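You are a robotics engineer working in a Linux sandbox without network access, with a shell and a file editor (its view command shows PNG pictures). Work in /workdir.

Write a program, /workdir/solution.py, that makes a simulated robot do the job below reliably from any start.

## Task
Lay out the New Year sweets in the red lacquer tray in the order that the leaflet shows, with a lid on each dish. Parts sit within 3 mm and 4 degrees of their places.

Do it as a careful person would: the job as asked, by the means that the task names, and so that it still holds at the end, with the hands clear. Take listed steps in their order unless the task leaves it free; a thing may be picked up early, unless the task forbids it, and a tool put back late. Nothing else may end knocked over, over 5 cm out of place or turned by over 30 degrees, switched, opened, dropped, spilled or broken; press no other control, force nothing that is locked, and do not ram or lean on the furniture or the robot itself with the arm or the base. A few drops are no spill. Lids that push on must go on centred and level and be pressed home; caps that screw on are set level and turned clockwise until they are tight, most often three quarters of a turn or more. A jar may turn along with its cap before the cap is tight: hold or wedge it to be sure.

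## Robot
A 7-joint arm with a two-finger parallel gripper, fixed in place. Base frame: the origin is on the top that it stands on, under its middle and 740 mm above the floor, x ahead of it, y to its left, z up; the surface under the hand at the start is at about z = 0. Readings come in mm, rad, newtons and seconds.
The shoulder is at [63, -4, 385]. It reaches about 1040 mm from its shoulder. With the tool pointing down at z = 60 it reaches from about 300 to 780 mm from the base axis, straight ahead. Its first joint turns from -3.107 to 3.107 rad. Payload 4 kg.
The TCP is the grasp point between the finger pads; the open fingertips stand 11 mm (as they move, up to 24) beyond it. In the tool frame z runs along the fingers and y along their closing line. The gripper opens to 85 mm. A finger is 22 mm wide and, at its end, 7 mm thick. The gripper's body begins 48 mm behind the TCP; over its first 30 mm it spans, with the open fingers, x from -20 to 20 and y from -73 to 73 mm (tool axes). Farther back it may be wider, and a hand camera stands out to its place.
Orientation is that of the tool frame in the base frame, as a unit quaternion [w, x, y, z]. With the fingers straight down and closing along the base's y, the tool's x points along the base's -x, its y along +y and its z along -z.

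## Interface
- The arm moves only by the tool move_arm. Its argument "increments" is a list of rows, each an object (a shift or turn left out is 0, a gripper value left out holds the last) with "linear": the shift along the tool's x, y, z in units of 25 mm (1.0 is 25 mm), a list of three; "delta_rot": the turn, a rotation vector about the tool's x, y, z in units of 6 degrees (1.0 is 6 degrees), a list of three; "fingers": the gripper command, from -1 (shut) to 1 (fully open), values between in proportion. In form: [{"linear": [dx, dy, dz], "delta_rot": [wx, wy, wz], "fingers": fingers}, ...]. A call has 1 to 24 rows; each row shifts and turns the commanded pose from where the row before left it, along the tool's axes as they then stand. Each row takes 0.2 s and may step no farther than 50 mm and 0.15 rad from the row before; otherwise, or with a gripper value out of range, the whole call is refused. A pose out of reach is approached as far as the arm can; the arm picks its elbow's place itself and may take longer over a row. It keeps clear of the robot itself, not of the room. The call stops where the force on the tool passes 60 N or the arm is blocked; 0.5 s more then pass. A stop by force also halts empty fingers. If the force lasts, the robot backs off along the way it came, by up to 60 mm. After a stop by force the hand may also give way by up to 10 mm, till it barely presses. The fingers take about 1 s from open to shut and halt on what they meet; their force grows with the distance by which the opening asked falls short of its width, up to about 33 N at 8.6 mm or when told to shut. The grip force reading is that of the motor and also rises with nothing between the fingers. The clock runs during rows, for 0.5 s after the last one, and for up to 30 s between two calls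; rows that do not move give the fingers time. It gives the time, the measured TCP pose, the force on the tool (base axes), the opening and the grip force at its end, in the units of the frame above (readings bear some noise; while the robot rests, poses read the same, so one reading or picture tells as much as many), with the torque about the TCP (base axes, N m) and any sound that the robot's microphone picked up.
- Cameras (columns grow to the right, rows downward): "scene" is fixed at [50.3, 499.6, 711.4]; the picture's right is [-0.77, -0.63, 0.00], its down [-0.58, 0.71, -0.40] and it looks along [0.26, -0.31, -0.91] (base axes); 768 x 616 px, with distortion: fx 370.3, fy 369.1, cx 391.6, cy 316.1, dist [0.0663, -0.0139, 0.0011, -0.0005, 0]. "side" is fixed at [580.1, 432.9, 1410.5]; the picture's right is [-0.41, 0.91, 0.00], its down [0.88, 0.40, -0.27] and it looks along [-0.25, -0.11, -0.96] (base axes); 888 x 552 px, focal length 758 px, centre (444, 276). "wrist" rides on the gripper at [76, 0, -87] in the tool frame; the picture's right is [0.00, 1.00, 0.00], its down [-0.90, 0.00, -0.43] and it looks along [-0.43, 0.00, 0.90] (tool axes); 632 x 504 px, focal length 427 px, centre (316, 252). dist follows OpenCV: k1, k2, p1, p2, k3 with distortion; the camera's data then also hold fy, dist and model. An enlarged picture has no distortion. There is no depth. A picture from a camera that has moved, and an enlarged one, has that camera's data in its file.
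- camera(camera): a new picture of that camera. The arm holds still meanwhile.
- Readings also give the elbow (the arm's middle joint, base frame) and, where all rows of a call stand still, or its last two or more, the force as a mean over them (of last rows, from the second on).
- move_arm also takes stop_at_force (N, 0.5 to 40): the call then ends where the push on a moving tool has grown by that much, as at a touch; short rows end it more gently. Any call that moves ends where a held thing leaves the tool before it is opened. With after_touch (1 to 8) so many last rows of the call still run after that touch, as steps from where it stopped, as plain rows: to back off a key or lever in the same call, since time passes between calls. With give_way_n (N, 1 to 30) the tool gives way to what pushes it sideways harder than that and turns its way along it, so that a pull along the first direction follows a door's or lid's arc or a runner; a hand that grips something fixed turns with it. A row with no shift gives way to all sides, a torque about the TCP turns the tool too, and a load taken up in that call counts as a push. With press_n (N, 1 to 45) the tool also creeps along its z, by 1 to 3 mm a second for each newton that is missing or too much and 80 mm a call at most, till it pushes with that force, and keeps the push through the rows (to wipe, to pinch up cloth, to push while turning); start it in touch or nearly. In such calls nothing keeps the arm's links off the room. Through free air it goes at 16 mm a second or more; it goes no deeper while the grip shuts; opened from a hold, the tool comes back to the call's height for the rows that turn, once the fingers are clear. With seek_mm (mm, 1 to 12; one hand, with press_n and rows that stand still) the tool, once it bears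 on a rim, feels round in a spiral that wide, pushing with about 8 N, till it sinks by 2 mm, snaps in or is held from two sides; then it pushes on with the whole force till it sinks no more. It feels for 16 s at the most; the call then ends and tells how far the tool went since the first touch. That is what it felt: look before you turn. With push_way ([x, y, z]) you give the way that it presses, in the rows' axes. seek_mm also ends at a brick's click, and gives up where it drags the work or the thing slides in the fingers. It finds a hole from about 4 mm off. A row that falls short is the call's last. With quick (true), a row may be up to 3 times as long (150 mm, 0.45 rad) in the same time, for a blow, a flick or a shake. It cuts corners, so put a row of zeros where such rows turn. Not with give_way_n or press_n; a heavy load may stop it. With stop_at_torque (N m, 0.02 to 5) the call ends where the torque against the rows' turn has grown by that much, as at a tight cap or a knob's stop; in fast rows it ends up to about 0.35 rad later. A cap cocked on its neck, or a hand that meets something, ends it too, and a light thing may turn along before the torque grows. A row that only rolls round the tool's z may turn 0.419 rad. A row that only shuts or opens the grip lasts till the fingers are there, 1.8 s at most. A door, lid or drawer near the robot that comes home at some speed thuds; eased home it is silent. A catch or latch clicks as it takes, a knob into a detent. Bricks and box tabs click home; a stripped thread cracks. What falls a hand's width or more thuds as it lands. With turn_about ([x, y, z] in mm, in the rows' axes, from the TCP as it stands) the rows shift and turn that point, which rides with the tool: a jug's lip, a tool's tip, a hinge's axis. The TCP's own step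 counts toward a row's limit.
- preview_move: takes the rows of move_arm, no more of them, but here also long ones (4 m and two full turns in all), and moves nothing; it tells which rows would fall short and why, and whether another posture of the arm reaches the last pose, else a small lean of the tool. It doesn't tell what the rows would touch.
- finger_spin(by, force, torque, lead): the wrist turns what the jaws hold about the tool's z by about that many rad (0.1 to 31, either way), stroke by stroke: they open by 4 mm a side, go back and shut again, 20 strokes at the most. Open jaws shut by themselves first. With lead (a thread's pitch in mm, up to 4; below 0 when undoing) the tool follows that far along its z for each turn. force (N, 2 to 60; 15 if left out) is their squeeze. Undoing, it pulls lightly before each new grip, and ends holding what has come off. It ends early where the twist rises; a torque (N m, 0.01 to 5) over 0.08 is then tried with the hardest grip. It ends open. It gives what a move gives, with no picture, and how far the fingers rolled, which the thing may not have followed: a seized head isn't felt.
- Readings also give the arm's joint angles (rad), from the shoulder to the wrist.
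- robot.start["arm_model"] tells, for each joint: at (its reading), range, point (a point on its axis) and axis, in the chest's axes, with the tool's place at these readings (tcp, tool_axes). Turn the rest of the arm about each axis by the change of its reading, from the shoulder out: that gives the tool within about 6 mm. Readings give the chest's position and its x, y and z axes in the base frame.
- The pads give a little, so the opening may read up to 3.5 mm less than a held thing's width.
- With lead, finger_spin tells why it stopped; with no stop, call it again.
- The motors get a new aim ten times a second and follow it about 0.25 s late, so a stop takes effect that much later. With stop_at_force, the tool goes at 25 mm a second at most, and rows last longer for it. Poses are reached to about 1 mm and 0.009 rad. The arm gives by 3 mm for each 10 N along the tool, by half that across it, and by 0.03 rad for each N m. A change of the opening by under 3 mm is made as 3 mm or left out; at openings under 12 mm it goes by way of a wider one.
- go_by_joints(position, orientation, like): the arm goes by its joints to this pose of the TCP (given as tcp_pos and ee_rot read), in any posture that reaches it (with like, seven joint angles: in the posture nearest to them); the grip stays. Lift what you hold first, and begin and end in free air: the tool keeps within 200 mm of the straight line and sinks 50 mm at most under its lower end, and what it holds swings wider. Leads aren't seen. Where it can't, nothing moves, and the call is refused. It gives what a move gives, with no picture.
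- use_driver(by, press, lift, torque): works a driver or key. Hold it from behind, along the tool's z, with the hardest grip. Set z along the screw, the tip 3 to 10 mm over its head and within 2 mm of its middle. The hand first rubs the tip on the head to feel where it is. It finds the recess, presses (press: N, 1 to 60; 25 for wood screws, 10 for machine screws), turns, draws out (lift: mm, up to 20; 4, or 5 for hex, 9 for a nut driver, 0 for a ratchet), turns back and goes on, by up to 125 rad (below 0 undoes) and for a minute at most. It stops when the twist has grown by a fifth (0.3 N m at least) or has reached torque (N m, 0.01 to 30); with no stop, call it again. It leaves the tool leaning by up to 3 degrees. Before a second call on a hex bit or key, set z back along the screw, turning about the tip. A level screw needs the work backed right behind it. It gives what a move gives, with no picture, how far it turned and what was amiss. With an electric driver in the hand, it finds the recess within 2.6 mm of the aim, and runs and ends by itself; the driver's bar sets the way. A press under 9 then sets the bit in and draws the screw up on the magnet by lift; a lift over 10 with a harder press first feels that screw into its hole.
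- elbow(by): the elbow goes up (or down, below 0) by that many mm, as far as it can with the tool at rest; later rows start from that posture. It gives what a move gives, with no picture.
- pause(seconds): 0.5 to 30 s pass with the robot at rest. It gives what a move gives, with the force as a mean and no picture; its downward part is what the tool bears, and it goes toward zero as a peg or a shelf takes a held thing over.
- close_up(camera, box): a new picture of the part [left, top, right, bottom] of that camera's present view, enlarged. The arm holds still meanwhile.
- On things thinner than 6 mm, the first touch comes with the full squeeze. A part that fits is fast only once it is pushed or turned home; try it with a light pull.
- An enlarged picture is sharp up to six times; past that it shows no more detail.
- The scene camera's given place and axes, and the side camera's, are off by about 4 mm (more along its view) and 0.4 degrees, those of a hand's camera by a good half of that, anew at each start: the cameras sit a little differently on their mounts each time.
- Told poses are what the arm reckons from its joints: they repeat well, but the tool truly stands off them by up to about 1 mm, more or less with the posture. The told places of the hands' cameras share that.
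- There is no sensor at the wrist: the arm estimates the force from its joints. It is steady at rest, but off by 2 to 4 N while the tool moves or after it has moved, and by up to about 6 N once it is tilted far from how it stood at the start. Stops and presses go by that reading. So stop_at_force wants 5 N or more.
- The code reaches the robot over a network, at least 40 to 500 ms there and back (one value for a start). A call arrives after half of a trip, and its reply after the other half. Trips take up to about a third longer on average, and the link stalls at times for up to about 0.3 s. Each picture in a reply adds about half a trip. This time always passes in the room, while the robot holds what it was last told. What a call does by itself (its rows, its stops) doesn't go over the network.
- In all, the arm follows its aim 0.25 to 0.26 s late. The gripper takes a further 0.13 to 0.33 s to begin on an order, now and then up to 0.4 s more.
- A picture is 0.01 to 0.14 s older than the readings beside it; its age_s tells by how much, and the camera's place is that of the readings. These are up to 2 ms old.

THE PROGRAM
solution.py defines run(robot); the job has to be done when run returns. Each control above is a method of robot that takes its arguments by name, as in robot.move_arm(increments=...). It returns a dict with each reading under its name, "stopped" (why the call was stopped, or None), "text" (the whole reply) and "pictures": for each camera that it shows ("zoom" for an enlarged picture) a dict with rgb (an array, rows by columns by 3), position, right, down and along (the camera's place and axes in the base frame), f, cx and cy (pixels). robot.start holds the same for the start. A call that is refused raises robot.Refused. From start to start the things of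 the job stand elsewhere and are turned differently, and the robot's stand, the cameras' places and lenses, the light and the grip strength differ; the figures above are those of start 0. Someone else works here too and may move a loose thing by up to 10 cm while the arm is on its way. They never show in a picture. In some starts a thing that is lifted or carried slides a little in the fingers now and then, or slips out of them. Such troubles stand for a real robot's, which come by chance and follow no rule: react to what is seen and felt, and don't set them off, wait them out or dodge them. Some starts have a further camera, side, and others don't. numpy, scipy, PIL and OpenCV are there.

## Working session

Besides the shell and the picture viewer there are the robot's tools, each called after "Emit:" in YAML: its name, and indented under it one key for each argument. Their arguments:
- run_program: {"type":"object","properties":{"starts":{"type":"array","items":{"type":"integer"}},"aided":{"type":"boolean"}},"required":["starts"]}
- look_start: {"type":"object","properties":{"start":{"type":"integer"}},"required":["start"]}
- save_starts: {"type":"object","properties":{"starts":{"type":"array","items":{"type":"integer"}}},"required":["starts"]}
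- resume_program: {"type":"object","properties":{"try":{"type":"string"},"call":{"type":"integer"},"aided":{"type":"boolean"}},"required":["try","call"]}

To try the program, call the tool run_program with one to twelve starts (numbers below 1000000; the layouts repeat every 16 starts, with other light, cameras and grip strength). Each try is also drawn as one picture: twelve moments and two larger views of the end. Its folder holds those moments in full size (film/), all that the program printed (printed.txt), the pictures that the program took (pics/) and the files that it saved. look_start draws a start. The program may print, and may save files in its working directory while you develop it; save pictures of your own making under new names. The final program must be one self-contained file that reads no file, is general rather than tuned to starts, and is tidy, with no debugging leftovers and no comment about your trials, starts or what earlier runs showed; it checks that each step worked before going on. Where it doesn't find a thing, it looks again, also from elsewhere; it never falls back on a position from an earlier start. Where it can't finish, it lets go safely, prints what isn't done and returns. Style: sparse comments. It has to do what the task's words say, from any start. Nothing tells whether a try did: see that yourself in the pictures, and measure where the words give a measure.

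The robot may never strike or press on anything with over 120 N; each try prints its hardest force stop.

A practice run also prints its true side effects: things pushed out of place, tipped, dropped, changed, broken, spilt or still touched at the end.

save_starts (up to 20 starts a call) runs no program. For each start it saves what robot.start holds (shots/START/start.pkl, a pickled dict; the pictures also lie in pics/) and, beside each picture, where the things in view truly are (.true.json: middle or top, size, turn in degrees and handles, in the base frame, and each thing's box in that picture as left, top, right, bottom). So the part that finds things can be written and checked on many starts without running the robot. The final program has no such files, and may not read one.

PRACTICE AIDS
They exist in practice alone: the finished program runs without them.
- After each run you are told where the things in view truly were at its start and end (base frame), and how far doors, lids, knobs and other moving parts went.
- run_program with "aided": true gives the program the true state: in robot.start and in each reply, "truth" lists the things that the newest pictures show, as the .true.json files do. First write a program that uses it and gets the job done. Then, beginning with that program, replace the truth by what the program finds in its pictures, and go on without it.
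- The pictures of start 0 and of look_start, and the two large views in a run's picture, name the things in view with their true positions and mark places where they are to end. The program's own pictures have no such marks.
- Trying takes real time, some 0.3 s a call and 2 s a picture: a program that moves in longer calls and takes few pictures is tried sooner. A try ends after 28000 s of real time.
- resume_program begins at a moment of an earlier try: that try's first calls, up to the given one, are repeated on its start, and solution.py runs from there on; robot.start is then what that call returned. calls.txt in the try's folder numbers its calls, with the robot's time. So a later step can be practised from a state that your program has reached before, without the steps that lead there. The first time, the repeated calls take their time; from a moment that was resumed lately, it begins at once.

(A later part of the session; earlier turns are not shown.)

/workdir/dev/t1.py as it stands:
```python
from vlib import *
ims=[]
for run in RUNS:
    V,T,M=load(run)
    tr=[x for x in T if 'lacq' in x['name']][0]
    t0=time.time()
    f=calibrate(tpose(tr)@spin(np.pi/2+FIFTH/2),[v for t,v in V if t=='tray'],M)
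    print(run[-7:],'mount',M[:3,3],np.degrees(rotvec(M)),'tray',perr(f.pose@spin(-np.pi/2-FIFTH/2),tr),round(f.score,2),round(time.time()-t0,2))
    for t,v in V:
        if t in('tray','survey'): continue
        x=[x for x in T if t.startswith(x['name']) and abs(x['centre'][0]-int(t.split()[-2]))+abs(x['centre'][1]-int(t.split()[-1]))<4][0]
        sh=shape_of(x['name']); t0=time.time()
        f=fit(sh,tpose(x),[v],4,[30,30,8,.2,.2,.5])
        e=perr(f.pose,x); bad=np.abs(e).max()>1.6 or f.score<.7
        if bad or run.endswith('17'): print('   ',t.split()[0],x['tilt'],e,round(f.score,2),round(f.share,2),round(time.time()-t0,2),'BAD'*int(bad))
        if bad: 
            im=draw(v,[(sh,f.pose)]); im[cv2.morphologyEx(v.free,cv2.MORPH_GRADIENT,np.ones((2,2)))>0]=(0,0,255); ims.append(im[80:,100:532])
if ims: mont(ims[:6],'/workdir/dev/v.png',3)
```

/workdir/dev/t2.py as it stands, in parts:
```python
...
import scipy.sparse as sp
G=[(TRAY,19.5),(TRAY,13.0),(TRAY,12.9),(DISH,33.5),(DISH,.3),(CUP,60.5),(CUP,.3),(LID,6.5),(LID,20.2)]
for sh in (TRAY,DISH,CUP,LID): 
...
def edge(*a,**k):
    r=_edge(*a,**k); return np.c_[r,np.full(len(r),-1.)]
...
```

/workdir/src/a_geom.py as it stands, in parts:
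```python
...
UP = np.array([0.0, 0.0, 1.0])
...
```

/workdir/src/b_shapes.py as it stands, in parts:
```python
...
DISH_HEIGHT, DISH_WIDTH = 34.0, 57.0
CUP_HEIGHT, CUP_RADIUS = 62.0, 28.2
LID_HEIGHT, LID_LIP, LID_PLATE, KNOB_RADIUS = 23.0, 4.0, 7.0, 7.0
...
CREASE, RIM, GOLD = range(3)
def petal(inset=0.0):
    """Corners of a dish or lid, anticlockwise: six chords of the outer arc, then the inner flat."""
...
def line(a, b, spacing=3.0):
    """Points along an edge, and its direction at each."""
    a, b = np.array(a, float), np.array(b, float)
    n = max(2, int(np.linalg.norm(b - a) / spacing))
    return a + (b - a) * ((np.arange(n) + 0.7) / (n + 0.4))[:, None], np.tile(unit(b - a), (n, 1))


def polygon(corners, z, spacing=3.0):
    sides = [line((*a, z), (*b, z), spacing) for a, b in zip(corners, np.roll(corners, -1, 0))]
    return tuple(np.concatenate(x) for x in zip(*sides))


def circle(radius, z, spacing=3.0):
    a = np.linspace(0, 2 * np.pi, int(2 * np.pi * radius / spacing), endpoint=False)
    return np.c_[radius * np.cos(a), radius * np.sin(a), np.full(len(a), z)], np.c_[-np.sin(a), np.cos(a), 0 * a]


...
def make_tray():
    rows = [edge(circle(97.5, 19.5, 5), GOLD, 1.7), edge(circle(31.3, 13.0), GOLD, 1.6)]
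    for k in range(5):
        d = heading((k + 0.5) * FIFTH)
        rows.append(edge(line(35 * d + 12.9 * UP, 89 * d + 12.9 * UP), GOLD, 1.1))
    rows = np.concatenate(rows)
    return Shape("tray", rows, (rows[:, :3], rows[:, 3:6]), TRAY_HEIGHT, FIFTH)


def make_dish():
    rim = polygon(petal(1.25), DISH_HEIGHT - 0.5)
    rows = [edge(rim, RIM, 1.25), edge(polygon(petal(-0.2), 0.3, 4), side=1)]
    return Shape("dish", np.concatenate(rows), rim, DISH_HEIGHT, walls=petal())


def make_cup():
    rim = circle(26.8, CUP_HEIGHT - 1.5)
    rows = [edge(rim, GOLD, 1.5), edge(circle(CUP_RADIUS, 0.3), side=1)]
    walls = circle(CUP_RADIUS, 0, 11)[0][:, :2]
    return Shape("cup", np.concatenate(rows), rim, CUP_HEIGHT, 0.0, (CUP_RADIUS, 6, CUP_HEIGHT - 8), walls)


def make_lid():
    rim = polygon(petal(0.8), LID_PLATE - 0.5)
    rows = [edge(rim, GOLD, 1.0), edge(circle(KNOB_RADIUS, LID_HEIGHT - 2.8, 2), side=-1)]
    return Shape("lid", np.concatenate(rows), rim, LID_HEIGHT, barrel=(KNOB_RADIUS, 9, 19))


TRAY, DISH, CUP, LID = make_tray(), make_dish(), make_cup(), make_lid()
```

View /workdir/dev/v.png

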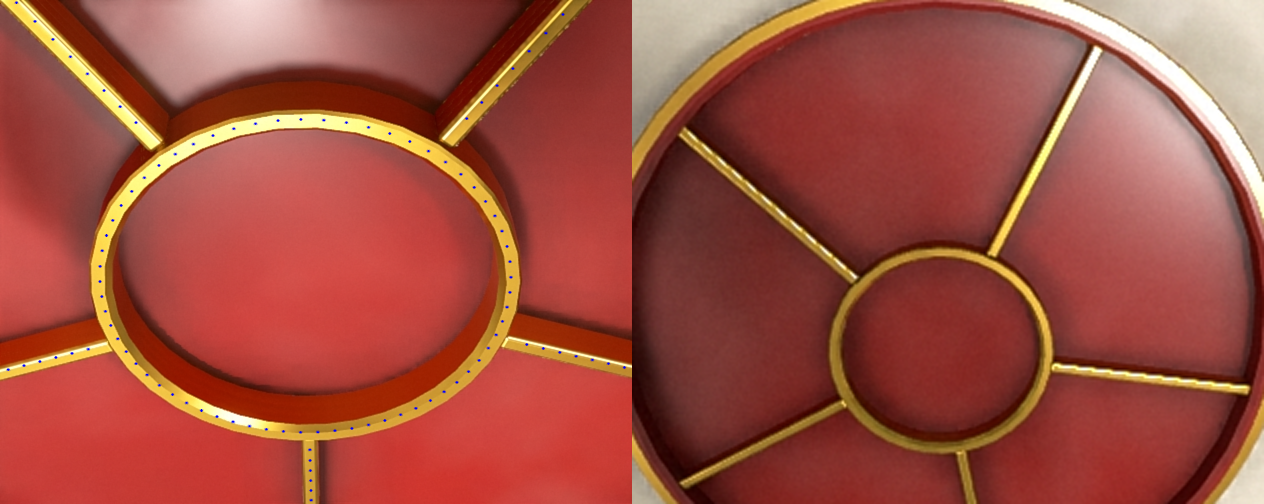

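```bash
cd /workdir/dev; python3 - <<'EOF'
s=open('../src/b_shapes.py').read()
s=s.replace("edge(circle(97.5, 19.5, 5), GOLD, 1.7), edge(circle(31.3, 13.0), GOLD, 1.6)","edge(circle(96.8, 19.8, 5), GOLD, 1.7), edge(circle(30.9, 16.7), GOLD, 1.75)")
s=s.replace("line(35 * d + 12.9 * UP, 89 * d + 12.9 * UP), GOLD, 1.1)","line(35 * d + 16.0 * UP, 89 * d + 16.0 * UP), GOLD, 1.45)")
s=s.replace("rim = polygon(petal(1.25), DISH_HEIGHT - 0.5)","rim = polygon(petal(1.6), DISH_HEIGHT - 0.9)").replace("edge(rim, RIM, 1.25), edge(polygon(petal(-0.2), 0.3, 4), side=1)","edge(rim, RIM, 1.3), edge(polygon(petal(0.15), 0, 4), side=1)")
s=s.replace("circle(26.8, CUP_HEIGHT - 1.5)","circle(26.4, CUP_HEIGHT - 2)").replace("edge(rim, GOLD, 1.5)","edge(rim, GOLD, 1.6)").replace("62.0, 28.2","62.0, 27.9")
s=s.replace("polygon(petal(0.8), LID_PLATE - 0.5)","polygon(petal(1.05), LID_PLATE)").replace("circle(KNOB_RADIUS, LID_HEIGHT - 2.8, 2)","circle(KNOB_RADIUS - 0.5, LID_HEIGHT - 2.2, 2)")
open('../src/b_shapes.py','w').write(s)
s=open('t2.py').read()
s=s.replace("G=[(TRAY,19.5),(TRAY,13.0),(TRAY,12.9),(DISH,33.5),(DISH,.3),(CUP,60.5),(CUP,.3),(LID,6.5),(LID,20.2)]","G=[(TRAY,19.8),(TRAY,16.7),(TRAY,16.0),(DISH,33.1),(DISH,0),(CUP,60),(CUP,.3),(LID,7),(LID,20.8)]")
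open('t2.py','w').write(s)
EOF
python3 t2.py; python3 t1.py | cut -c1-130
```

```text
tray 19.8 [-0.02  0.18] 0.93
tray 16.7 [-0.07  0.17] 0.78
tray 16.0 [0.   0.19] 0.83
dish 33.1 [-0.05  0.1 ] 0.98
dish 0 [-0.02  0.12] 0.89
cup 60 [-0.04  0.26] 0.71
cup 0.3 [-0.12  0.1 ] 0.83
lid 7 [-0.03  0.15] 0.82
lid 20.8 [0.   0.07] 0.76
[-0.82  3.63 -4.27] [-0.06 -0.13 -0.03]
[ 2.86  0.24 -0.14] [ 0.1  -0.09  0.04]
[ 0.74 -0.64  3.16] [-0.14 -0.05  0.09]
[ 1.83 -0.88 -1.32] [-0.06  0.16  0.12]
[0.24 1.09 0.59] [-0.03 -0.02 -0.11]
[-1.04 -1.15  0.46] [-0.14  0.04 -0.04]
[-1.12 -0.06  1.09] [-0.24 -0.04  0.05]
[-1.48  1.4  -2.68] [-0.19  0.11  0.04]
tray 19.8 1.7 [73.91 81.43 83.29 80.86 74.43]
tray 16.7 1.75 [44.39 57.91 63.46 62.48 63.39]
tray 16.0 1.45 [45.98 60.49 73.5  74.93 72.7 ]
dish 33.1 1.3 [61.88 70.34 72.91 70.37 63.44]
cup 60 1.6 [35.69 46.11 49.48 46.91 45.88]
lid 7 1.0 [54.68 66.34 69.82 68.05 57.89]
start17 mount [-1.17  3.2  -3.97] [-0.15 -0.07 -0.01] tray [ 0.57 -0.86 -0.05 -0.32  0.  ] 0.86 0.09
    white 0 [ 0.17 -1.03  0.18 -0.21  1.29] 0.91 1.0 0.01 
    green 0 [ 0.39 -1.45  0.25  0.36  1.35] 1.0 1.0 0.01 
    gold 0 [ 1.02 -0.25 -0.78  0.    0.39] 0.83 1.0 0.02 
    orange 0 [ 0.83 -0.64 -0.04  0.23  0.67] 1.0 1.0 0.01 
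    blue 0 [ 0.71 -0.2  -0.59  0.43  0.53] 1.0 1.0 0.01 
    yellow 0 [ 0.68 -1.12 -0.26  0.17  1.06] 1.0 1.0 0.01 
    clear 10 [ 0.87 -0.42 -2.52  0.22  0.29] 0.95 1.0 0.02 BAD
    clear 0 [-0.13 -0.76 -0.34  0.27  1.2 ] 0.96 1.0 0.02 
    clear 0 [ 0.18 -1.24 -0.37  0.28  0.79] 0.99 1.0 0.02 
    clear 0 [ 0.2  -1.01 -0.31  0.31  0.43] 0.94 1.0 0.02 
    clear 0 [ 0.17 -1.2  -0.66  0.18  0.82] 0.97 1.0 0.02 
start18 mount [ 2.1  -0.19  0.07] [ 0.    0.07 -0.  ] tray [-0.5   0.27  0.   -0.06  0.  ] 0.9 0.09
    gold 15 [-0.43  2.4  -8.28  0.    1.36] 0.61 1.0 0.02 BAD
    orange 10 [-0.64  0.23 -0.66 -2.48 -0.92] 0.82 1.0 0.01 BAD
start19 mount [ 0.54 -0.11  2.96] [-0.01  0.02 -0.  ] tray [ 1.21  0.62  0.03 -0.04  0.  ] 0.86 0.08
    green 0 [ 1.06 -0.72  1.05  0.13  1.72] 0.99 1.0 0.01 BAD
    gold 0 [ 0.4  -0.37 -6.03  0.    2.95] 0.68 1.0 0.02 BAD
start22 mount [ 2.21 -0.65 -1.32] [-0.    0.11  0.01] tray [ 0.32 -0.14 -0.01 -0.08  0.  ] 0.87 0.08
    green 0 [-0.22  1.31  1.09 -0.48  1.85] 0.94 1.0 0.01 BAD
    orange 0 [-0.1  -0.24  0.11 -0.15  1.61] 1.0 1.0 0.01 BAD
    clear 0 [-0.26  0.74 -3.85 -0.27  5.61] 0.85 1.0 0.01 BAD
start24 mount [0.07 0.9  0.79] [-0.05 -0.02 -0.01] tray [-0.26 -0.3   0.   -0.49  0.  ] 0.8 0.08
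    white 10 [ 0.44  1.65  1.13  0.05 -1.74] 1.0 1.0 0.01 BAD
    clear 0 [ 1.68  1.85 -7.94 -0.49  4.47] 0.75 1.0 0.02 BAD
    clear 0 [-0.26  0.33 -2.12 -0.61  4.74] 0.79 1.0 0.02 BAD
start26 mount [-0.8  -0.57  0.6 ] [-0.   -0.04 -0.  ] tray [-0.3   0.17  0.01  0.17  0.  ] 0.87 0.08
    green 0 [-1.37 -0.2   0.87 -0.16  1.64] 0.99 1.0 0.01 BAD
    orange 0 [-0.86  0.33  0.17  0.37  1.72] 1.0 1.0 0.01 BAD
    clear 0 [ 0.2  -0.9  -1.66  0.44  0.43] 0.96 1.0 0.02 BAD
    clear 0 [ 0.19 -0.37  0.07 -0.77  1.63] 0.95 1.0 0.02 BAD
start31 mount [-1.06  0.68  1.03] [-0.06 -0.04 -0.  ] tray [-0.36  0.06  0.01  0.2   0.  ] 0.88 0.09
    white 0 [-1.68  0.85  0.6  -0.25  0.78] 0.9 1.0 0.01 BAD
    gold 16 [ 0.27  0.65 -3.23  0.   -2.66] 0.61 1.0 0.02 BAD
    green 0 [-1.02  0.52  1.03  0.31  1.62] 1.0 1.0 0.01 BAD
    orange 0 [-1.36 -0.23  0.86 -0.    1.83] 0.99 1.0 0.01 BAD
    clear 0 [-0.07  0.97 -1.83  0.3   0.32] 0.9 1.0 0.02 BAD
    clear 0 [-1.15 -0.55  0.4   0.14  1.7 ] 0.99 1.0 0.01 BAD
_start4 mount [-0.74  1.55 -2.62] [-0.09 -0.02  0.  ] tray [ 0.33  0.14 -0.03  0.02  0.  ] 0.81 0.07
    clear 0 [-0.39  1.4  -1.45 -0.08  2.71] 0.99 1.0 0.01 BAD
```

View /workdir/dev/v.png

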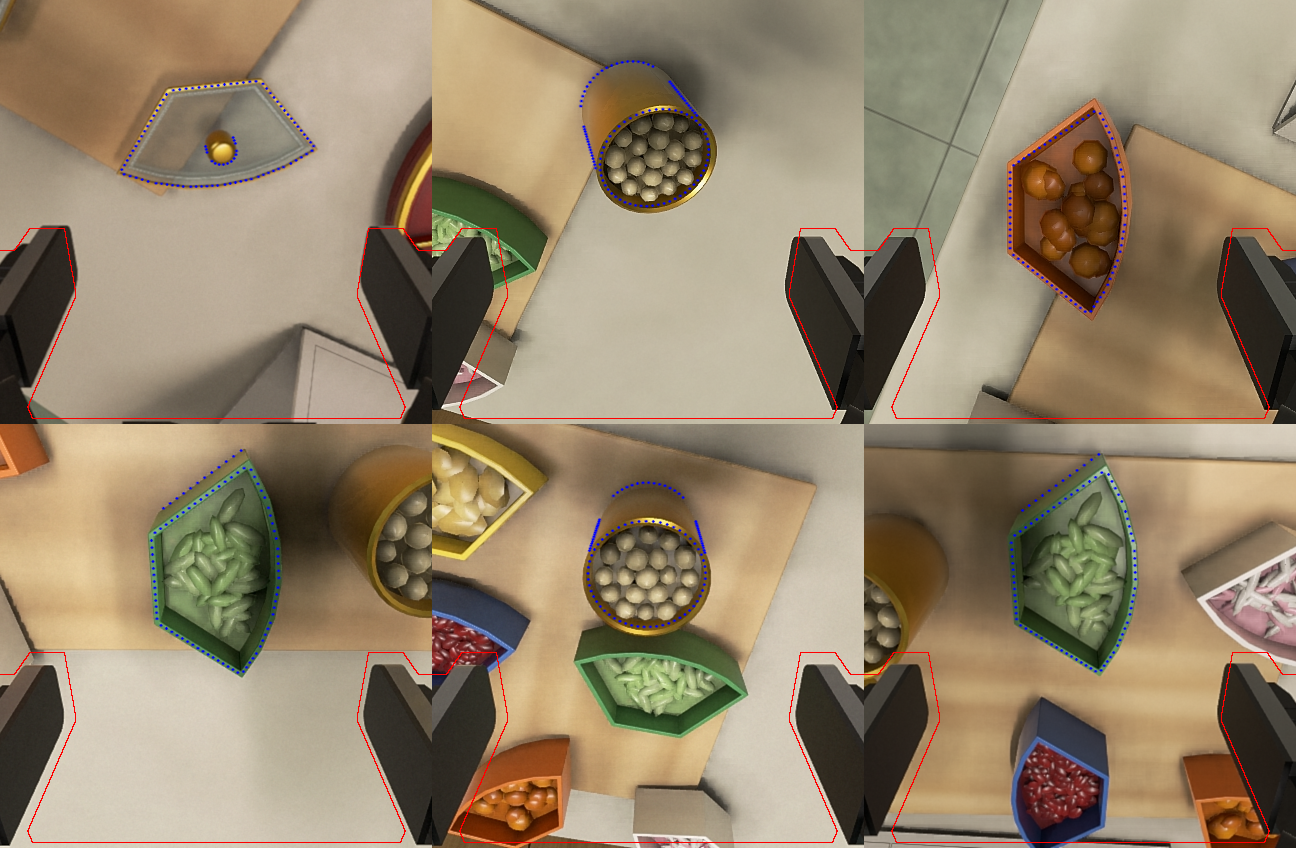

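```bash
cd /workdir && ls && cat src/a_geom.py src/b_shapes.py
```

```text
dev
pics
runs
shots
solution.py
src
start0
"""Lays out the New Year sweets in the lacquer tray as the leaflet shows and puts a lid on each dish.

Lengths are in mm and angles in rad. Poses are 4x4 matrices, in the base frame unless named otherwise.
A part's origin is the middle of its underside; a petal's x axis points at its curved side.
"""
from dataclasses import dataclass, field
from itertools import product

import cv2
import numpy as np
from scipy import fft, ndimage
from scipy.optimize import linear_sum_assignment
from scipy.spatial import cKDTree
from scipy.spatial.transform import Rotation

# The leaflet's steps: white at the front, the others anticlockwise from it; then the cup, then the lids.
ORDER = ("white", "orange", "green", "yellow", "blue")

FIFTH = 2 * np.pi / 5
UP = np.array([0.0, 0.0, 1.0])
DOWN = np.diag([-1.0, 1.0, -1.0, 1.0])


class Trouble(Exception):
    """A step went wrong and may be tried again."""


# ---------------------------------------------------------------- geometry

def frame(pos=(0, 0, 0), turn=(0, 0, 0)):
    T = np.eye(4)
    T[:3, :3] = cv2.Rodrigues(np.array(turn, float))[0]
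    T[:3, 3] = pos
    return T


def spin(angle):
    return frame(turn=(0, 0, angle))


def inv(T):
    return np.linalg.inv(T)


def apply(T, points):
    return np.asarray(points, float) @ T[:3, :3].T + T[:3, 3]


def rotvec(T):
    return Rotation.from_matrix(T[:3, :3]).as_rotvec()


def unit(v):
    return v / (np.linalg.norm(v, axis=-1, keepdims=True) + 1e-12)


def wrap(angle, period=2 * np.pi):
    return (angle + period / 2) % period - period / 2


def bearing(v):
    return np.arctan2(v[1], v[0])


def heading(angle):
    return np.array([np.cos(angle), np.sin(angle), 0.0])


def yaw(T):
    return np.arctan2(T[1, 0] - T[0, 1], T[0, 0] + T[1, 1])


def tilt(T):
    return np.arccos(np.clip(T[2, 2], -1, 1))


def gap(A, B):
    """Horizontal distance between two poses."""
    return np.linalg.norm(A[:2, 3] - B[:2, 3])


def raised(T, dz):
    return frame((0, 0, dz)) @ T


def stepped(T, step):
    """T shifted by step[:3] and turned about its origin by step[3:], in base axes."""
    out = frame(turn=step[3:]) @ T
    out[:3, 3] = T[:3, 3] + step[:3]
    return out


def offset(A, B):
    """The step that takes pose A to pose B."""
    return np.r_[B[:3, 3] - A[:3, 3], rotvec(B @ inv(A))]


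# ---------------------------------------------------------------- shapes of the parts

TRAY_RADIUS, TRAY_HEIGHT, TRAY_FLOOR, RIB_TOP, SLOT_RADIUS = 99.0, 20.0, 6.0, 14.0, 63.0
DISH_HEIGHT, DISH_WIDTH = 34.0, 57.0
CUP_HEIGHT, CUP_RADIUS = 62.0, 27.9
LID_HEIGHT, LID_LIP, LID_PLATE, KNOB_RADIUS = 23.0, 4.0, 7.0, 7.0
BOARD_TOP = 8.0
CREASE, RIM, GOLD = range(3)


def petal(inset=0.0):
    """Corners of a dish or lid, anticlockwise: six chords of the outer arc, then the inner flat."""
    a = np.linspace(-0.598, 0.598, 7)
    corners = np.r_[np.c_[91.8 * np.cos(a) - 63.25, 91.8 * np.sin(a)], [[-28.55, 21.65], [-28.55, -21.65]]]
    out = unit(np.roll(corners, -1, 0) - corners)[:, ::-1] * (1, -1)
    before = np.roll(out, 1, 0)
    return corners - inset * (out + before) / (1 + (out * before).sum(1))[:, None]


def line(a, b, spacing=3.0):
    """Points along an edge, and its direction at each."""
    a, b = np.array(a, float), np.array(b, float)
    n = max(2, int(np.linalg.norm(b - a) / spacing))
    return a + (b - a) * ((np.arange(n) + 0.7) / (n + 0.4))[:, None], np.tile(unit(b - a), (n, 1))


def polygon(corners, z, spacing=3.0):
    sides = [line((*a, z), (*b, z), spacing) for a, b in zip(corners, np.roll(corners, -1, 0))]
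    return tuple(np.concatenate(x) for x in zip(*sides))


def circle(radius, z, spacing=3.0):
    a = np.linspace(0, 2 * np.pi, int(2 * np.pi * radius / spacing), endpoint=False)
    return np.c_[radius * np.cos(a), radius * np.sin(a), np.full(len(a), z)], np.c_[-np.sin(a), np.cos(a), 0 * a]


def edge(curve, kind=CREASE, half=0.0, side=0):
    """Rows of point, direction, kind, half width and side (1: seen from outside only, -1: from inside only)."""
    return np.c_[curve[0], curve[1], np.tile([kind, half, side], (len(curve[0]), 1))]


@dataclass
class Shape:
    name: str
    rows: np.ndarray
    outline: tuple
    height: float
    period: float = 2 * np.pi
    barrel: tuple = None
    walls: np.ndarray = None

    def hides(self, points, eye):
        """Which points lie behind this part's body, all given in the part's frame."""
        out = unit(np.roll(self.walls, -1, 0) - self.walls)[:, ::-1] * (1, -1)
        normals = np.r_[np.c_[out, 0 * out[:, 0]], [UP, -UP]]
        room = np.r_[(out * self.walls).sum(1) + 1, self.height + 1, 0] - points @ normals.T
        rate = (eye - points) @ normals.T + 1e-9
        enter = np.where(rate < 0, room / rate, 0).max(1)
        leave = np.where(rate > 0, room / rate, 1).min(1)
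        return np.maximum(enter, 0) < leave

    def edges(self, eye):
        """The edges that show from this eye point, given in the part's frame."""
        rows = self.rows
        facing = (np.cross(rows[:, 3:6], UP) * unit(eye - rows[:, :3])).sum(1)
        rows = [rows[(rows[:, 8] == 0) | (facing * rows[:, 8] > 0.12)]]
        if self.barrel and np.hypot(*eye[:2]) > self.barrel[0] + 35:
            radius, low, high = self.barrel
            for sign in (-1, 1):
                foot = radius * heading(bearing(eye) + sign * np.arccos(radius / np.hypot(*eye[:2])))
                rows.append(edge(line(foot + low * UP, foot + high * UP)))
        return np.concatenate(rows)


def make_tray():
    rows = [edge(circle(96.8, 19.8, 5), GOLD, 1.7), edge(circle(30.9, 16.7), GOLD, 1.75)]
    for k in range(5):
        d = heading((k + 0.5) * FIFTH)
        rows.append(edge(line(35 * d + 16.0 * UP, 89 * d + 16.0 * UP), GOLD, 1.45))
    rows = np.concatenate(rows)
    return Shape("tray", rows, (rows[:, :3], rows[:, 3:6]), TRAY_HEIGHT, FIFTH)


def make_dish():
    rim = polygon(petal(1.6), DISH_HEIGHT - 0.9)
    rows = [edge(rim, RIM, 1.3), edge(polygon(petal(0.15), 0, 4), side=1)]
    return Shape("dish", np.concatenate(rows), rim, DISH_HEIGHT, walls=petal())


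def make_cup():
    rim = circle(26.4, CUP_HEIGHT - 2)
    rows = [edge(rim, GOLD, 1.6), edge(circle(CUP_RADIUS, 0.3), side=1)]
    walls = circle(CUP_RADIUS, 0, 11)[0][:, :2]
    return Shape("cup", np.concatenate(rows), rim, CUP_HEIGHT, 0.0, (CUP_RADIUS, 6, CUP_HEIGHT - 8), walls)


def make_lid():
    rim = polygon(petal(1.05), LID_PLATE)
    rows = [edge(rim, GOLD, 1.0), edge(circle(KNOB_RADIUS - 0.5, LID_HEIGHT - 2.2, 2), side=-1)]
    return Shape("lid", np.concatenate(rows), rim, LID_HEIGHT, barrel=(KNOB_RADIUS, 9, 19))


TRAY, DISH, CUP, LID = make_tray(), make_dish(), make_cup(), make_lid()
```

```bash
cd /workdir && cat src/c_vision.py src/d_arm.py
```

```text
# ---------------------------------------------------------------- seeing

CAMERA = np.array([[0, -0.9023, -0.4311, 75.8], [1, 0, 0, 0], [0, -0.4311, 0.9023, -86.9], [0, 0, 0, 1]])


def fingertip(width):
    """How far the fingertips stand beyond the TCP at this opening."""
    return np.sqrt(57 ** 2 - ((width - 12.6) / 2) ** 2) - 32.7


def finger_blocks(width):
    """Corners of convex blocks that cover the fingers, in the tool frame."""
    w, tip = width / 2, fingertip(width)
    pad = list(product((-11, 11), (w, w + 7.5), (tip - 38, tip)))
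    back = list(product((-8, 8), (w + 7, w + 14), (tip - 38, tip - 6)))
    links = list(product((-15, 15), (w + 1, w + 19), (tip - 37,))) + list(product((-20, 20), (0.5 * w, w + 45), (tip - 66,)))
    knuckle = list(product((-14, 14), (w + 14, w + 42), (tip - 66, tip - 41)))
    return [np.array(block) * (1, side, 1) for block in (pad, back, links, knuckle) for side in (-1, 1)]


def lookup(image, uv):
    uv = uv.astype(np.float32)
    return cv2.remap(image, uv[..., 0], uv[..., 1], cv2.INTER_LINEAR)


def yellowness(rgb):
    return (rgb[..., 1] - rgb[..., 2]) / (rgb[..., 1] + rgb[..., 2] + 30)


@dataclass
class Match:
    """Edge points of a part against a picture: the misses in mm and how they change with the poses."""
    miss: np.ndarray
    weight: np.ndarray
    by_part: np.ndarray
    by_camera: np.ndarray
    hit: np.ndarray
    share: float


class View:
    """A picture of the hand's camera; mount is that camera's deviation from its told place."""

    def __init__(self, picture, width, mount):
        self.rgb = picture["rgb"]
        self.image = cv2.GaussianBlur(self.rgb.astype(np.float32), (0, 0), 0.6)
        self.f, self.centre = picture["f"], np.array([picture["cx"], picture["cy"]]) - 0.5
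        axes = Rotation.from_matrix(np.c_[picture["right"], picture["down"], picture["along"]])
        self.told = frame(picture["position"], axes.as_rotvec())
        self.tool = self.told @ inv(CAMERA)
        self.mount = mount
        self.free = np.zeros(self.rgb.shape[:2], np.uint8)
        self.free[3:-3, 3:-3] = 1
        for block in finger_blocks(width):
            hull = cv2.convexHull(self.project(apply(self.tool, block)).round().astype(np.int32))
            cv2.fillConvexPoly(self.free, hull, 0)
        self.free = cv2.erode(self.free, np.ones((7, 7), np.uint8))

    @property
    def pose(self):
        return self.told @ self.mount

    @property
    def eye(self):
        return self.pose[:3, 3]

    def project(self, points):
        c = apply(inv(self.pose), points)
        return self.f * c[..., :2] / np.maximum(c[..., 2:], 5) + self.centre

    def rays(self, uv):
        return unit(np.c_[(uv - self.centre) / self.f, np.ones(len(uv))]) @ self.pose[:3, :3].T

    def shows(self, points):
        return lookup(self.free, self.project(points)[None])[0] > 0

    def colours(self, points):
        return lookup(self.image, self.project(points)[None])[0][self.shows(points)]

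    def match(self, shape, pose, spread, others=()):
        """Looks across each edge of the part for the likeliest picture edge within a few times spread."""
        rows = shape.edges(apply(inv(pose), self.eye))
        points = apply(pose, rows[:, :3])
        seen = self.shows(points)
        for body, at in others:
            seen &= ~body.hides(apply(inv(at), points), apply(inv(at), self.eye))
        if seen.sum() < 12:
            return None
        rows, points = rows[seen], points[seen]
        way, kind = rows[:, 3:6] @ pose[:3, :3].T, rows[:, 6]
        local = apply(inv(self.pose), points)
        scale = self.f / local[:, 2]
        uv = self.project(points)
        along = unit(self.project(points + way) - uv)
        across = along[:, ::-1] * (-1, 1)
        flat = np.abs(((self.project(points + np.cross(way, pose[:3, 2])) - uv) * across).sum(1))
        half = np.hypot(rows[:, 7] * np.where(kind == RIM, flat, scale), 0.6) * (kind != CREASE)

        reach = int(max(2.5 * spread, 3.0) * scale.mean()) + 2
        steps = np.arange(-reach, reach + 1.0)

        def profile(shift):
            at = uv[:, None] + across[:, None] * (steps + np.reshape(shift, (-1, 1)))[..., None]
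            return sum(lookup(self.image, at + k * along[:, None]) for k in (-1.5, 0, 1.5)) / 3

        left, right = (np.linalg.norm(profile(s * half + 0.8) - profile(s * half - 0.8), axis=2) for s in (-1, 1))
        slope = np.sqrt((left + 4) * (right + 4)) - 4
        strength = slope / (slope + 20)
        if (kind == GOLD).any():
            beside = np.maximum(yellowness(profile(half + 1.5)), yellowness(profile(-half - 1.5)))
            gilt = np.clip(0.6 + 5 * (yellowness(profile(0)) - beside), 0.3, 1.2)
            strength *= np.where(kind[:, None] == GOLD, gilt, 1)
        peak = np.zeros(slope.shape, bool)
        peak[:, 1:-1] = (slope[:, 1:-1] > slope[:, :-2]) & (slope[:, 1:-1] >= slope[:, 2:])
        mm = steps / scale[:, None]
        window = np.exp(-0.5 * (mm / max(spread, 0.8 / scale.mean())) ** 2)
        k, i = np.clip((strength * peak * window).argmax(1), 1, len(steps) - 2), np.arange(len(uv))
        a, b, c = (np.log(slope[i, k + d] + 4) for d in (-1, 0, 1))
        miss = (steps[k] + np.clip(0.5 * (a - c) / np.minimum(a - 2 * b + c, -1e-6), -0.5, 0.5)) / scale
        weight = strength[i, k] * peak[i, k]
        rival = (strength * (np.abs(mm) < 3)).max(1)
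        hit = np.clip(weight / np.maximum(rival, 0.3), 0, 1) * (np.abs(miss) < 0.35 + 0.5 / scale)

        pull = np.c_[across, -(across * local[:, :2]).sum(1) / local[:, 2]]
        world = pull @ self.pose[:3, :3].T
        return Match(miss, weight / (0.4 + 0.8 / scale) ** 2, np.c_[world, np.cross(points - pose[:3, 3], world)],
                     -np.c_[pull, np.cross(local, pull)], hit, seen.mean())


def robust_step(jacobian, miss, weight, spread, drift, sigmas):
    """Least squares step with outliers damped, held to a prior that lies drift away."""
    step = np.zeros(jacobian.shape[1])
    stiff = 1 / np.asarray(sigmas, float) ** 2
    for width in (2.0, 1.0, 0.7):
        w = weight / (1 + ((miss - jacobian @ step) / (width * spread)) ** 2) ** 2
        step = np.linalg.solve(jacobian.T @ (jacobian * w[:, None]) + np.diag(stiff), jacobian.T @ (w * miss) + stiff * drift)
    return step


@dataclass
class Fit:
    pose: np.ndarray
    score: float = 0.0
    share: float = 0.0


def fit(shape, start, views, spread, sigmas, prior=None, others=()):
    """Draws a part's edges onto those in the views. sigmas tell how far it may stray from prior."""
    pose, prior = start, start if prior is None else prior
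    spreads = [spread]
    while spreads[-1] > 0.5:
        spreads.append(max(0.5, spreads[-1] * 0.7))
    for s in [spread] + spreads + [0.5, None]:
        found = [m for m in (v.match(shape, pose, s or 0.5, others) for v in views) if m]
        if not found:
            return Fit(pose)
        if s:
            stacked = (np.concatenate([getattr(m, key) for m in found]) for key in ("by_part", "miss", "weight"))
            pose = stepped(pose, robust_step(*stacked, s, offset(pose, prior), sigmas))
    return Fit(pose, np.concatenate([m.hit for m in found]).mean(), max(m.share for m in found))


def calibrate(pose, views, mount):
    """Finds the camera's true mount (changed in place) and the tray's pose from views all round the tray."""
    sigmas = np.r_[[3.0] * 3, [0.005] * 3, 50, 50, 0.3, 0.001, 0.001, 1]
    level = frame(pose[:3, 3] * (1, 1, 0)) @ spin(yaw(pose))
    for s in (4, 3, 2, 2, 1.4, 1, 0.7, 0.5, 0.5):
        found = [m for m in (v.match(TRAY, pose, s) for v in views) if m]
        jacobian = np.concatenate([np.c_[m.by_camera, m.by_part] for m in found])
        miss, weight = (np.concatenate([getattr(m, key) for m in found]) for key in ("miss", "weight"))
        step = robust_step(jacobian, miss, weight / 20, s, np.r_[-offset(np.eye(4), mount), offset(pose, level)], sigmas)
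        mount[:] = mount @ frame(step[:3], step[3:6])
        pose = stepped(pose, step[6:])
    return Fit(pose, np.concatenate([m.hit for m in found]).mean(), 1.0)


def top_view(view, centre, half, z, pitch):
    """The picture as it would look from straight above on the level z, with its mask and its grid."""
    axis = np.arange(-half, half + pitch / 2, pitch)
    x, y = np.meshgrid(axis + centre[0], axis + centre[1], indexing="ij")
    grid = np.dstack([x, y, np.full(x.shape, z)])
    uv = view.project(grid)
    blur = 0.4 * pitch * view.f / np.linalg.norm(view.eye - (*centre[:2], z))
    return lookup(cv2.GaussianBlur(view.image, (0, 0), max(blur, 0.3)), uv), lookup(view.free, uv) > 0, grid


def search(view, shape, foot, centre, half, count, pitch=1.5):
    """Level poses near centre, with the underside at foot, at which the part's outline fits the picture best."""
    points, ways = shape.outline
    size = int(np.abs(points[:, :2]).max() * 1.1 / pitch) + 2
    image, free, grid = top_view(view, centre, half + size * pitch, foot + points[:, 2].mean(), pitch)
    slope = cv2.Sobel(image, cv2.CV_32F, 0, 1) + 1j * cv2.Sobel(image, cv2.CV_32F, 1, 0)
    tensor = (slope ** 2).sum(2) / 64
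    power = np.sqrt(np.abs(tensor))
    n = fft.next_fast_len(len(image))
    spectrum = fft.fft2(ndimage.gaussian_filter(free * tensor / (power * (power + 8) + 1e-6), 0.8).astype(np.complex64), (n, n))
    best, best_angle = np.zeros((n, n), np.float32), np.zeros((n, n))
    for angle in np.arange(0, shape.period + 1e-3, 2.2 * pitch / (size * pitch)):
        cells = np.round(apply(spin(angle), points)[:, :2] / pitch).astype(int)
        stencil = np.zeros((n, n), np.complex64)
        np.add.at(stencil, tuple(cells.T), -np.exp(2j * (bearing(ways.T) + angle)) / len(points))
        score = fft.ifft2(spectrum * fft.fft2(stencil).conj()).real
        best_angle[score > best] = angle
        best = np.maximum(best, score)
    inner = slice(size, len(image) - size)
    best, best_angle, grid = best[inner, inner], best_angle[inner, inner], grid[inner, inner]
    peaks = np.argwhere(best == ndimage.maximum_filter(best, int(14 / pitch)))
    peaks = sorted(map(tuple, peaks), key=lambda p: -best[p])[:count]
    return [Fit(frame((*grid[p][:2], foot)) @ spin(best_angle[p]), best[p]) for p in peaks]


# ---------------------------------------------------------------- the arm

SHOULDER = np.array([60.0, 0.0, 385.0])
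WRIST_BACK, NEAREST, FARTHEST = 309.5, 256.0, 716.0
LOOK_DOWN = 0.445


def tool_pose(pos, psi, lean=0.0):
    """Fingers down with the camera looking towards psi; a positive lean lifts the camera's side."""
    return frame(pos) @ spin(psi) @ frame(turn=(0, lean, 0)) @ DOWN


def wrist(T):
    return T[:3, 3] - WRIST_BACK * T[:3, 2] - SHOULDER


def split(T):
    """A tool pose's lean (a level rotation vector) and its turn about the vertical."""
    upright = T @ DOWN
    psi = yaw(upright)
    return rotvec(upright @ spin(-psi)), psi


def roll(T):
    """Roughly the last joint's angle at this pose."""
    return wrap(split(T)[1] - bearing(wrist(T)) + np.pi)


def reach_limits(height):
    """Least and greatest level distance of the wrist from the shoulder; the upper arm always leans forward."""
    def across(radius, dz):
        return np.sqrt(max(radius ** 2 - dz ** 2, 0))
    return max(across(NEAREST, height), 100 + across(314, 408 - height)), across(FARTHEST, height)


def reach_margin(T):
    w = wrist(T)
    least, most = reach_limits(w[2])
    return min(np.hypot(*w[:2]) - least, most - np.hypot(*w[:2]))


def within_reach(T):
    """T, shifted level as far as the arm's range needs."""
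    w = wrist(T)
    least, most = reach_limits(w[2])
    level = np.hypot(*w[:2])
    return frame(heading(bearing(w)) * (np.clip(level, least - 5, most + 10) - level)) @ T


class Arm:
    def __init__(self, robot):
        self.robot = robot
        self.reply = robot.start
        self.aim = self.pose
        self.opening = 85.0

    @property
    def pose(self):
        w, x, y, z = self.reply["ee_rot"]
        return frame(self.reply["tcp_pos"], Rotation.from_quat([x, y, z, w]).as_rotvec())

    @property
    def width(self):
        return self.reply["width"]

    def follow(self, poses, **options):
        """Runs through the poses, one a row. Returns why it stopped early, or None."""
        for first in range(0, len(poses), 24):
            rows, at = [], self.aim
            for T in poses[first:first + 24]:
                step = inv(at) @ T
                rows.append({"linear": (step[:3, 3] / 25).tolist(),
                             "delta_rot": (rotvec(step) / np.radians(6)).tolist(),
                             "fingers": self.opening / 42.5 - 1})
                at = T
            self.reply = self.robot.move_arm(increments=rows, **options)
            miss = offset(at, self.pose)
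            self.aim = stepped(at, miss * [0.8, 0.8, 0.8, 0.4, 0.4, 0.4])
            short = np.linalg.norm(miss[:3]) > 6 or np.linalg.norm(miss[3:]) > 0.06
            if self.reply["stopped"] or short:
                self.aim = self.pose
                return self.reply["stopped"] or "fell short"
        return None

    def path(self, goal, arc=False):
        """Poses on the way to the goal, straight or round the shoulder, turning the way the last joint allows."""
        start = self.aim
        (lean0, psi0), (lean1, psi1) = split(start), split(goal)
        joint = self.reply["joint angles"][6]
        now = joint + wrap(roll(start) - joint)
        swing = wrap(bearing(wrist(goal))) - wrap(bearing(wrist(start)))
        turn = wrap(psi1 - psi0)
        if abs(now + turn - swing) > np.pi + 0.25:
            turn -= 2 * np.pi * np.sign(now + turn - swing)

        def at(s):
            pos = start[:3, 3] + s * (goal[:3, 3] - start[:3, 3])
            if arc:
                a, b = start[:3, 3] - SHOULDER, goal[:3, 3] - SHOULDER
                radius = (1 - s) * np.hypot(*a[:2]) + s * np.hypot(*b[:2])
                pos[:2] = (SHOULDER + radius * heading((1 - s) * bearing(a) + s * bearing(b)))[:2]
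            return frame(pos, lean0 + s * (lean1 - lean0)) @ spin(psi0 + s * turn) @ DOWN
        return [within_reach(at(s)) for s in np.linspace(0, 1, 41)[1:]]

    def glide(self, poses, speed, **options):
        """Runs along a dense chain of poses at up to speed mm a row, starting and ending gently."""
        poses = [self.aim] + list(poses)
        steps = np.array([offset(a, b) for a, b in zip(poses, poses[1:])])
        cost = np.maximum(np.linalg.norm(steps[:, :3], axis=1) / speed, np.linalg.norm(steps[:, 3:], axis=1) / 0.14)
        total = np.r_[0, np.cumsum(cost + 1e-9)]
        pace = np.ones(int(total[-1]) + 2)
        pace[[0, -1]] = 0.5
        rows = []
        for s in np.cumsum(pace) / pace.sum() * total[-1]:
            k = min(np.searchsorted(total, s) - 1, len(steps) - 1)
            rows.append(stepped(poses[k], steps[k] * (s - total[k]) / (total[k + 1] - total[k])))
        return self.follow(rows, **options)

    def move(self, goal, speed=45.0, arc=False, **options):
        return self.glide(self.path(goal, arc), speed, **options)

    def lift_elbow(self):
        if abs(self.reply["joint angles"][2]) > 0.5 and abs(self.reply["joint angles"][6]) < 2.3:
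            self.reply = self.robot.elbow(by=200)

    def grip(self, opening):
        self.opening = float(np.clip(opening, 0, 85))
        self.follow([self.aim])
```

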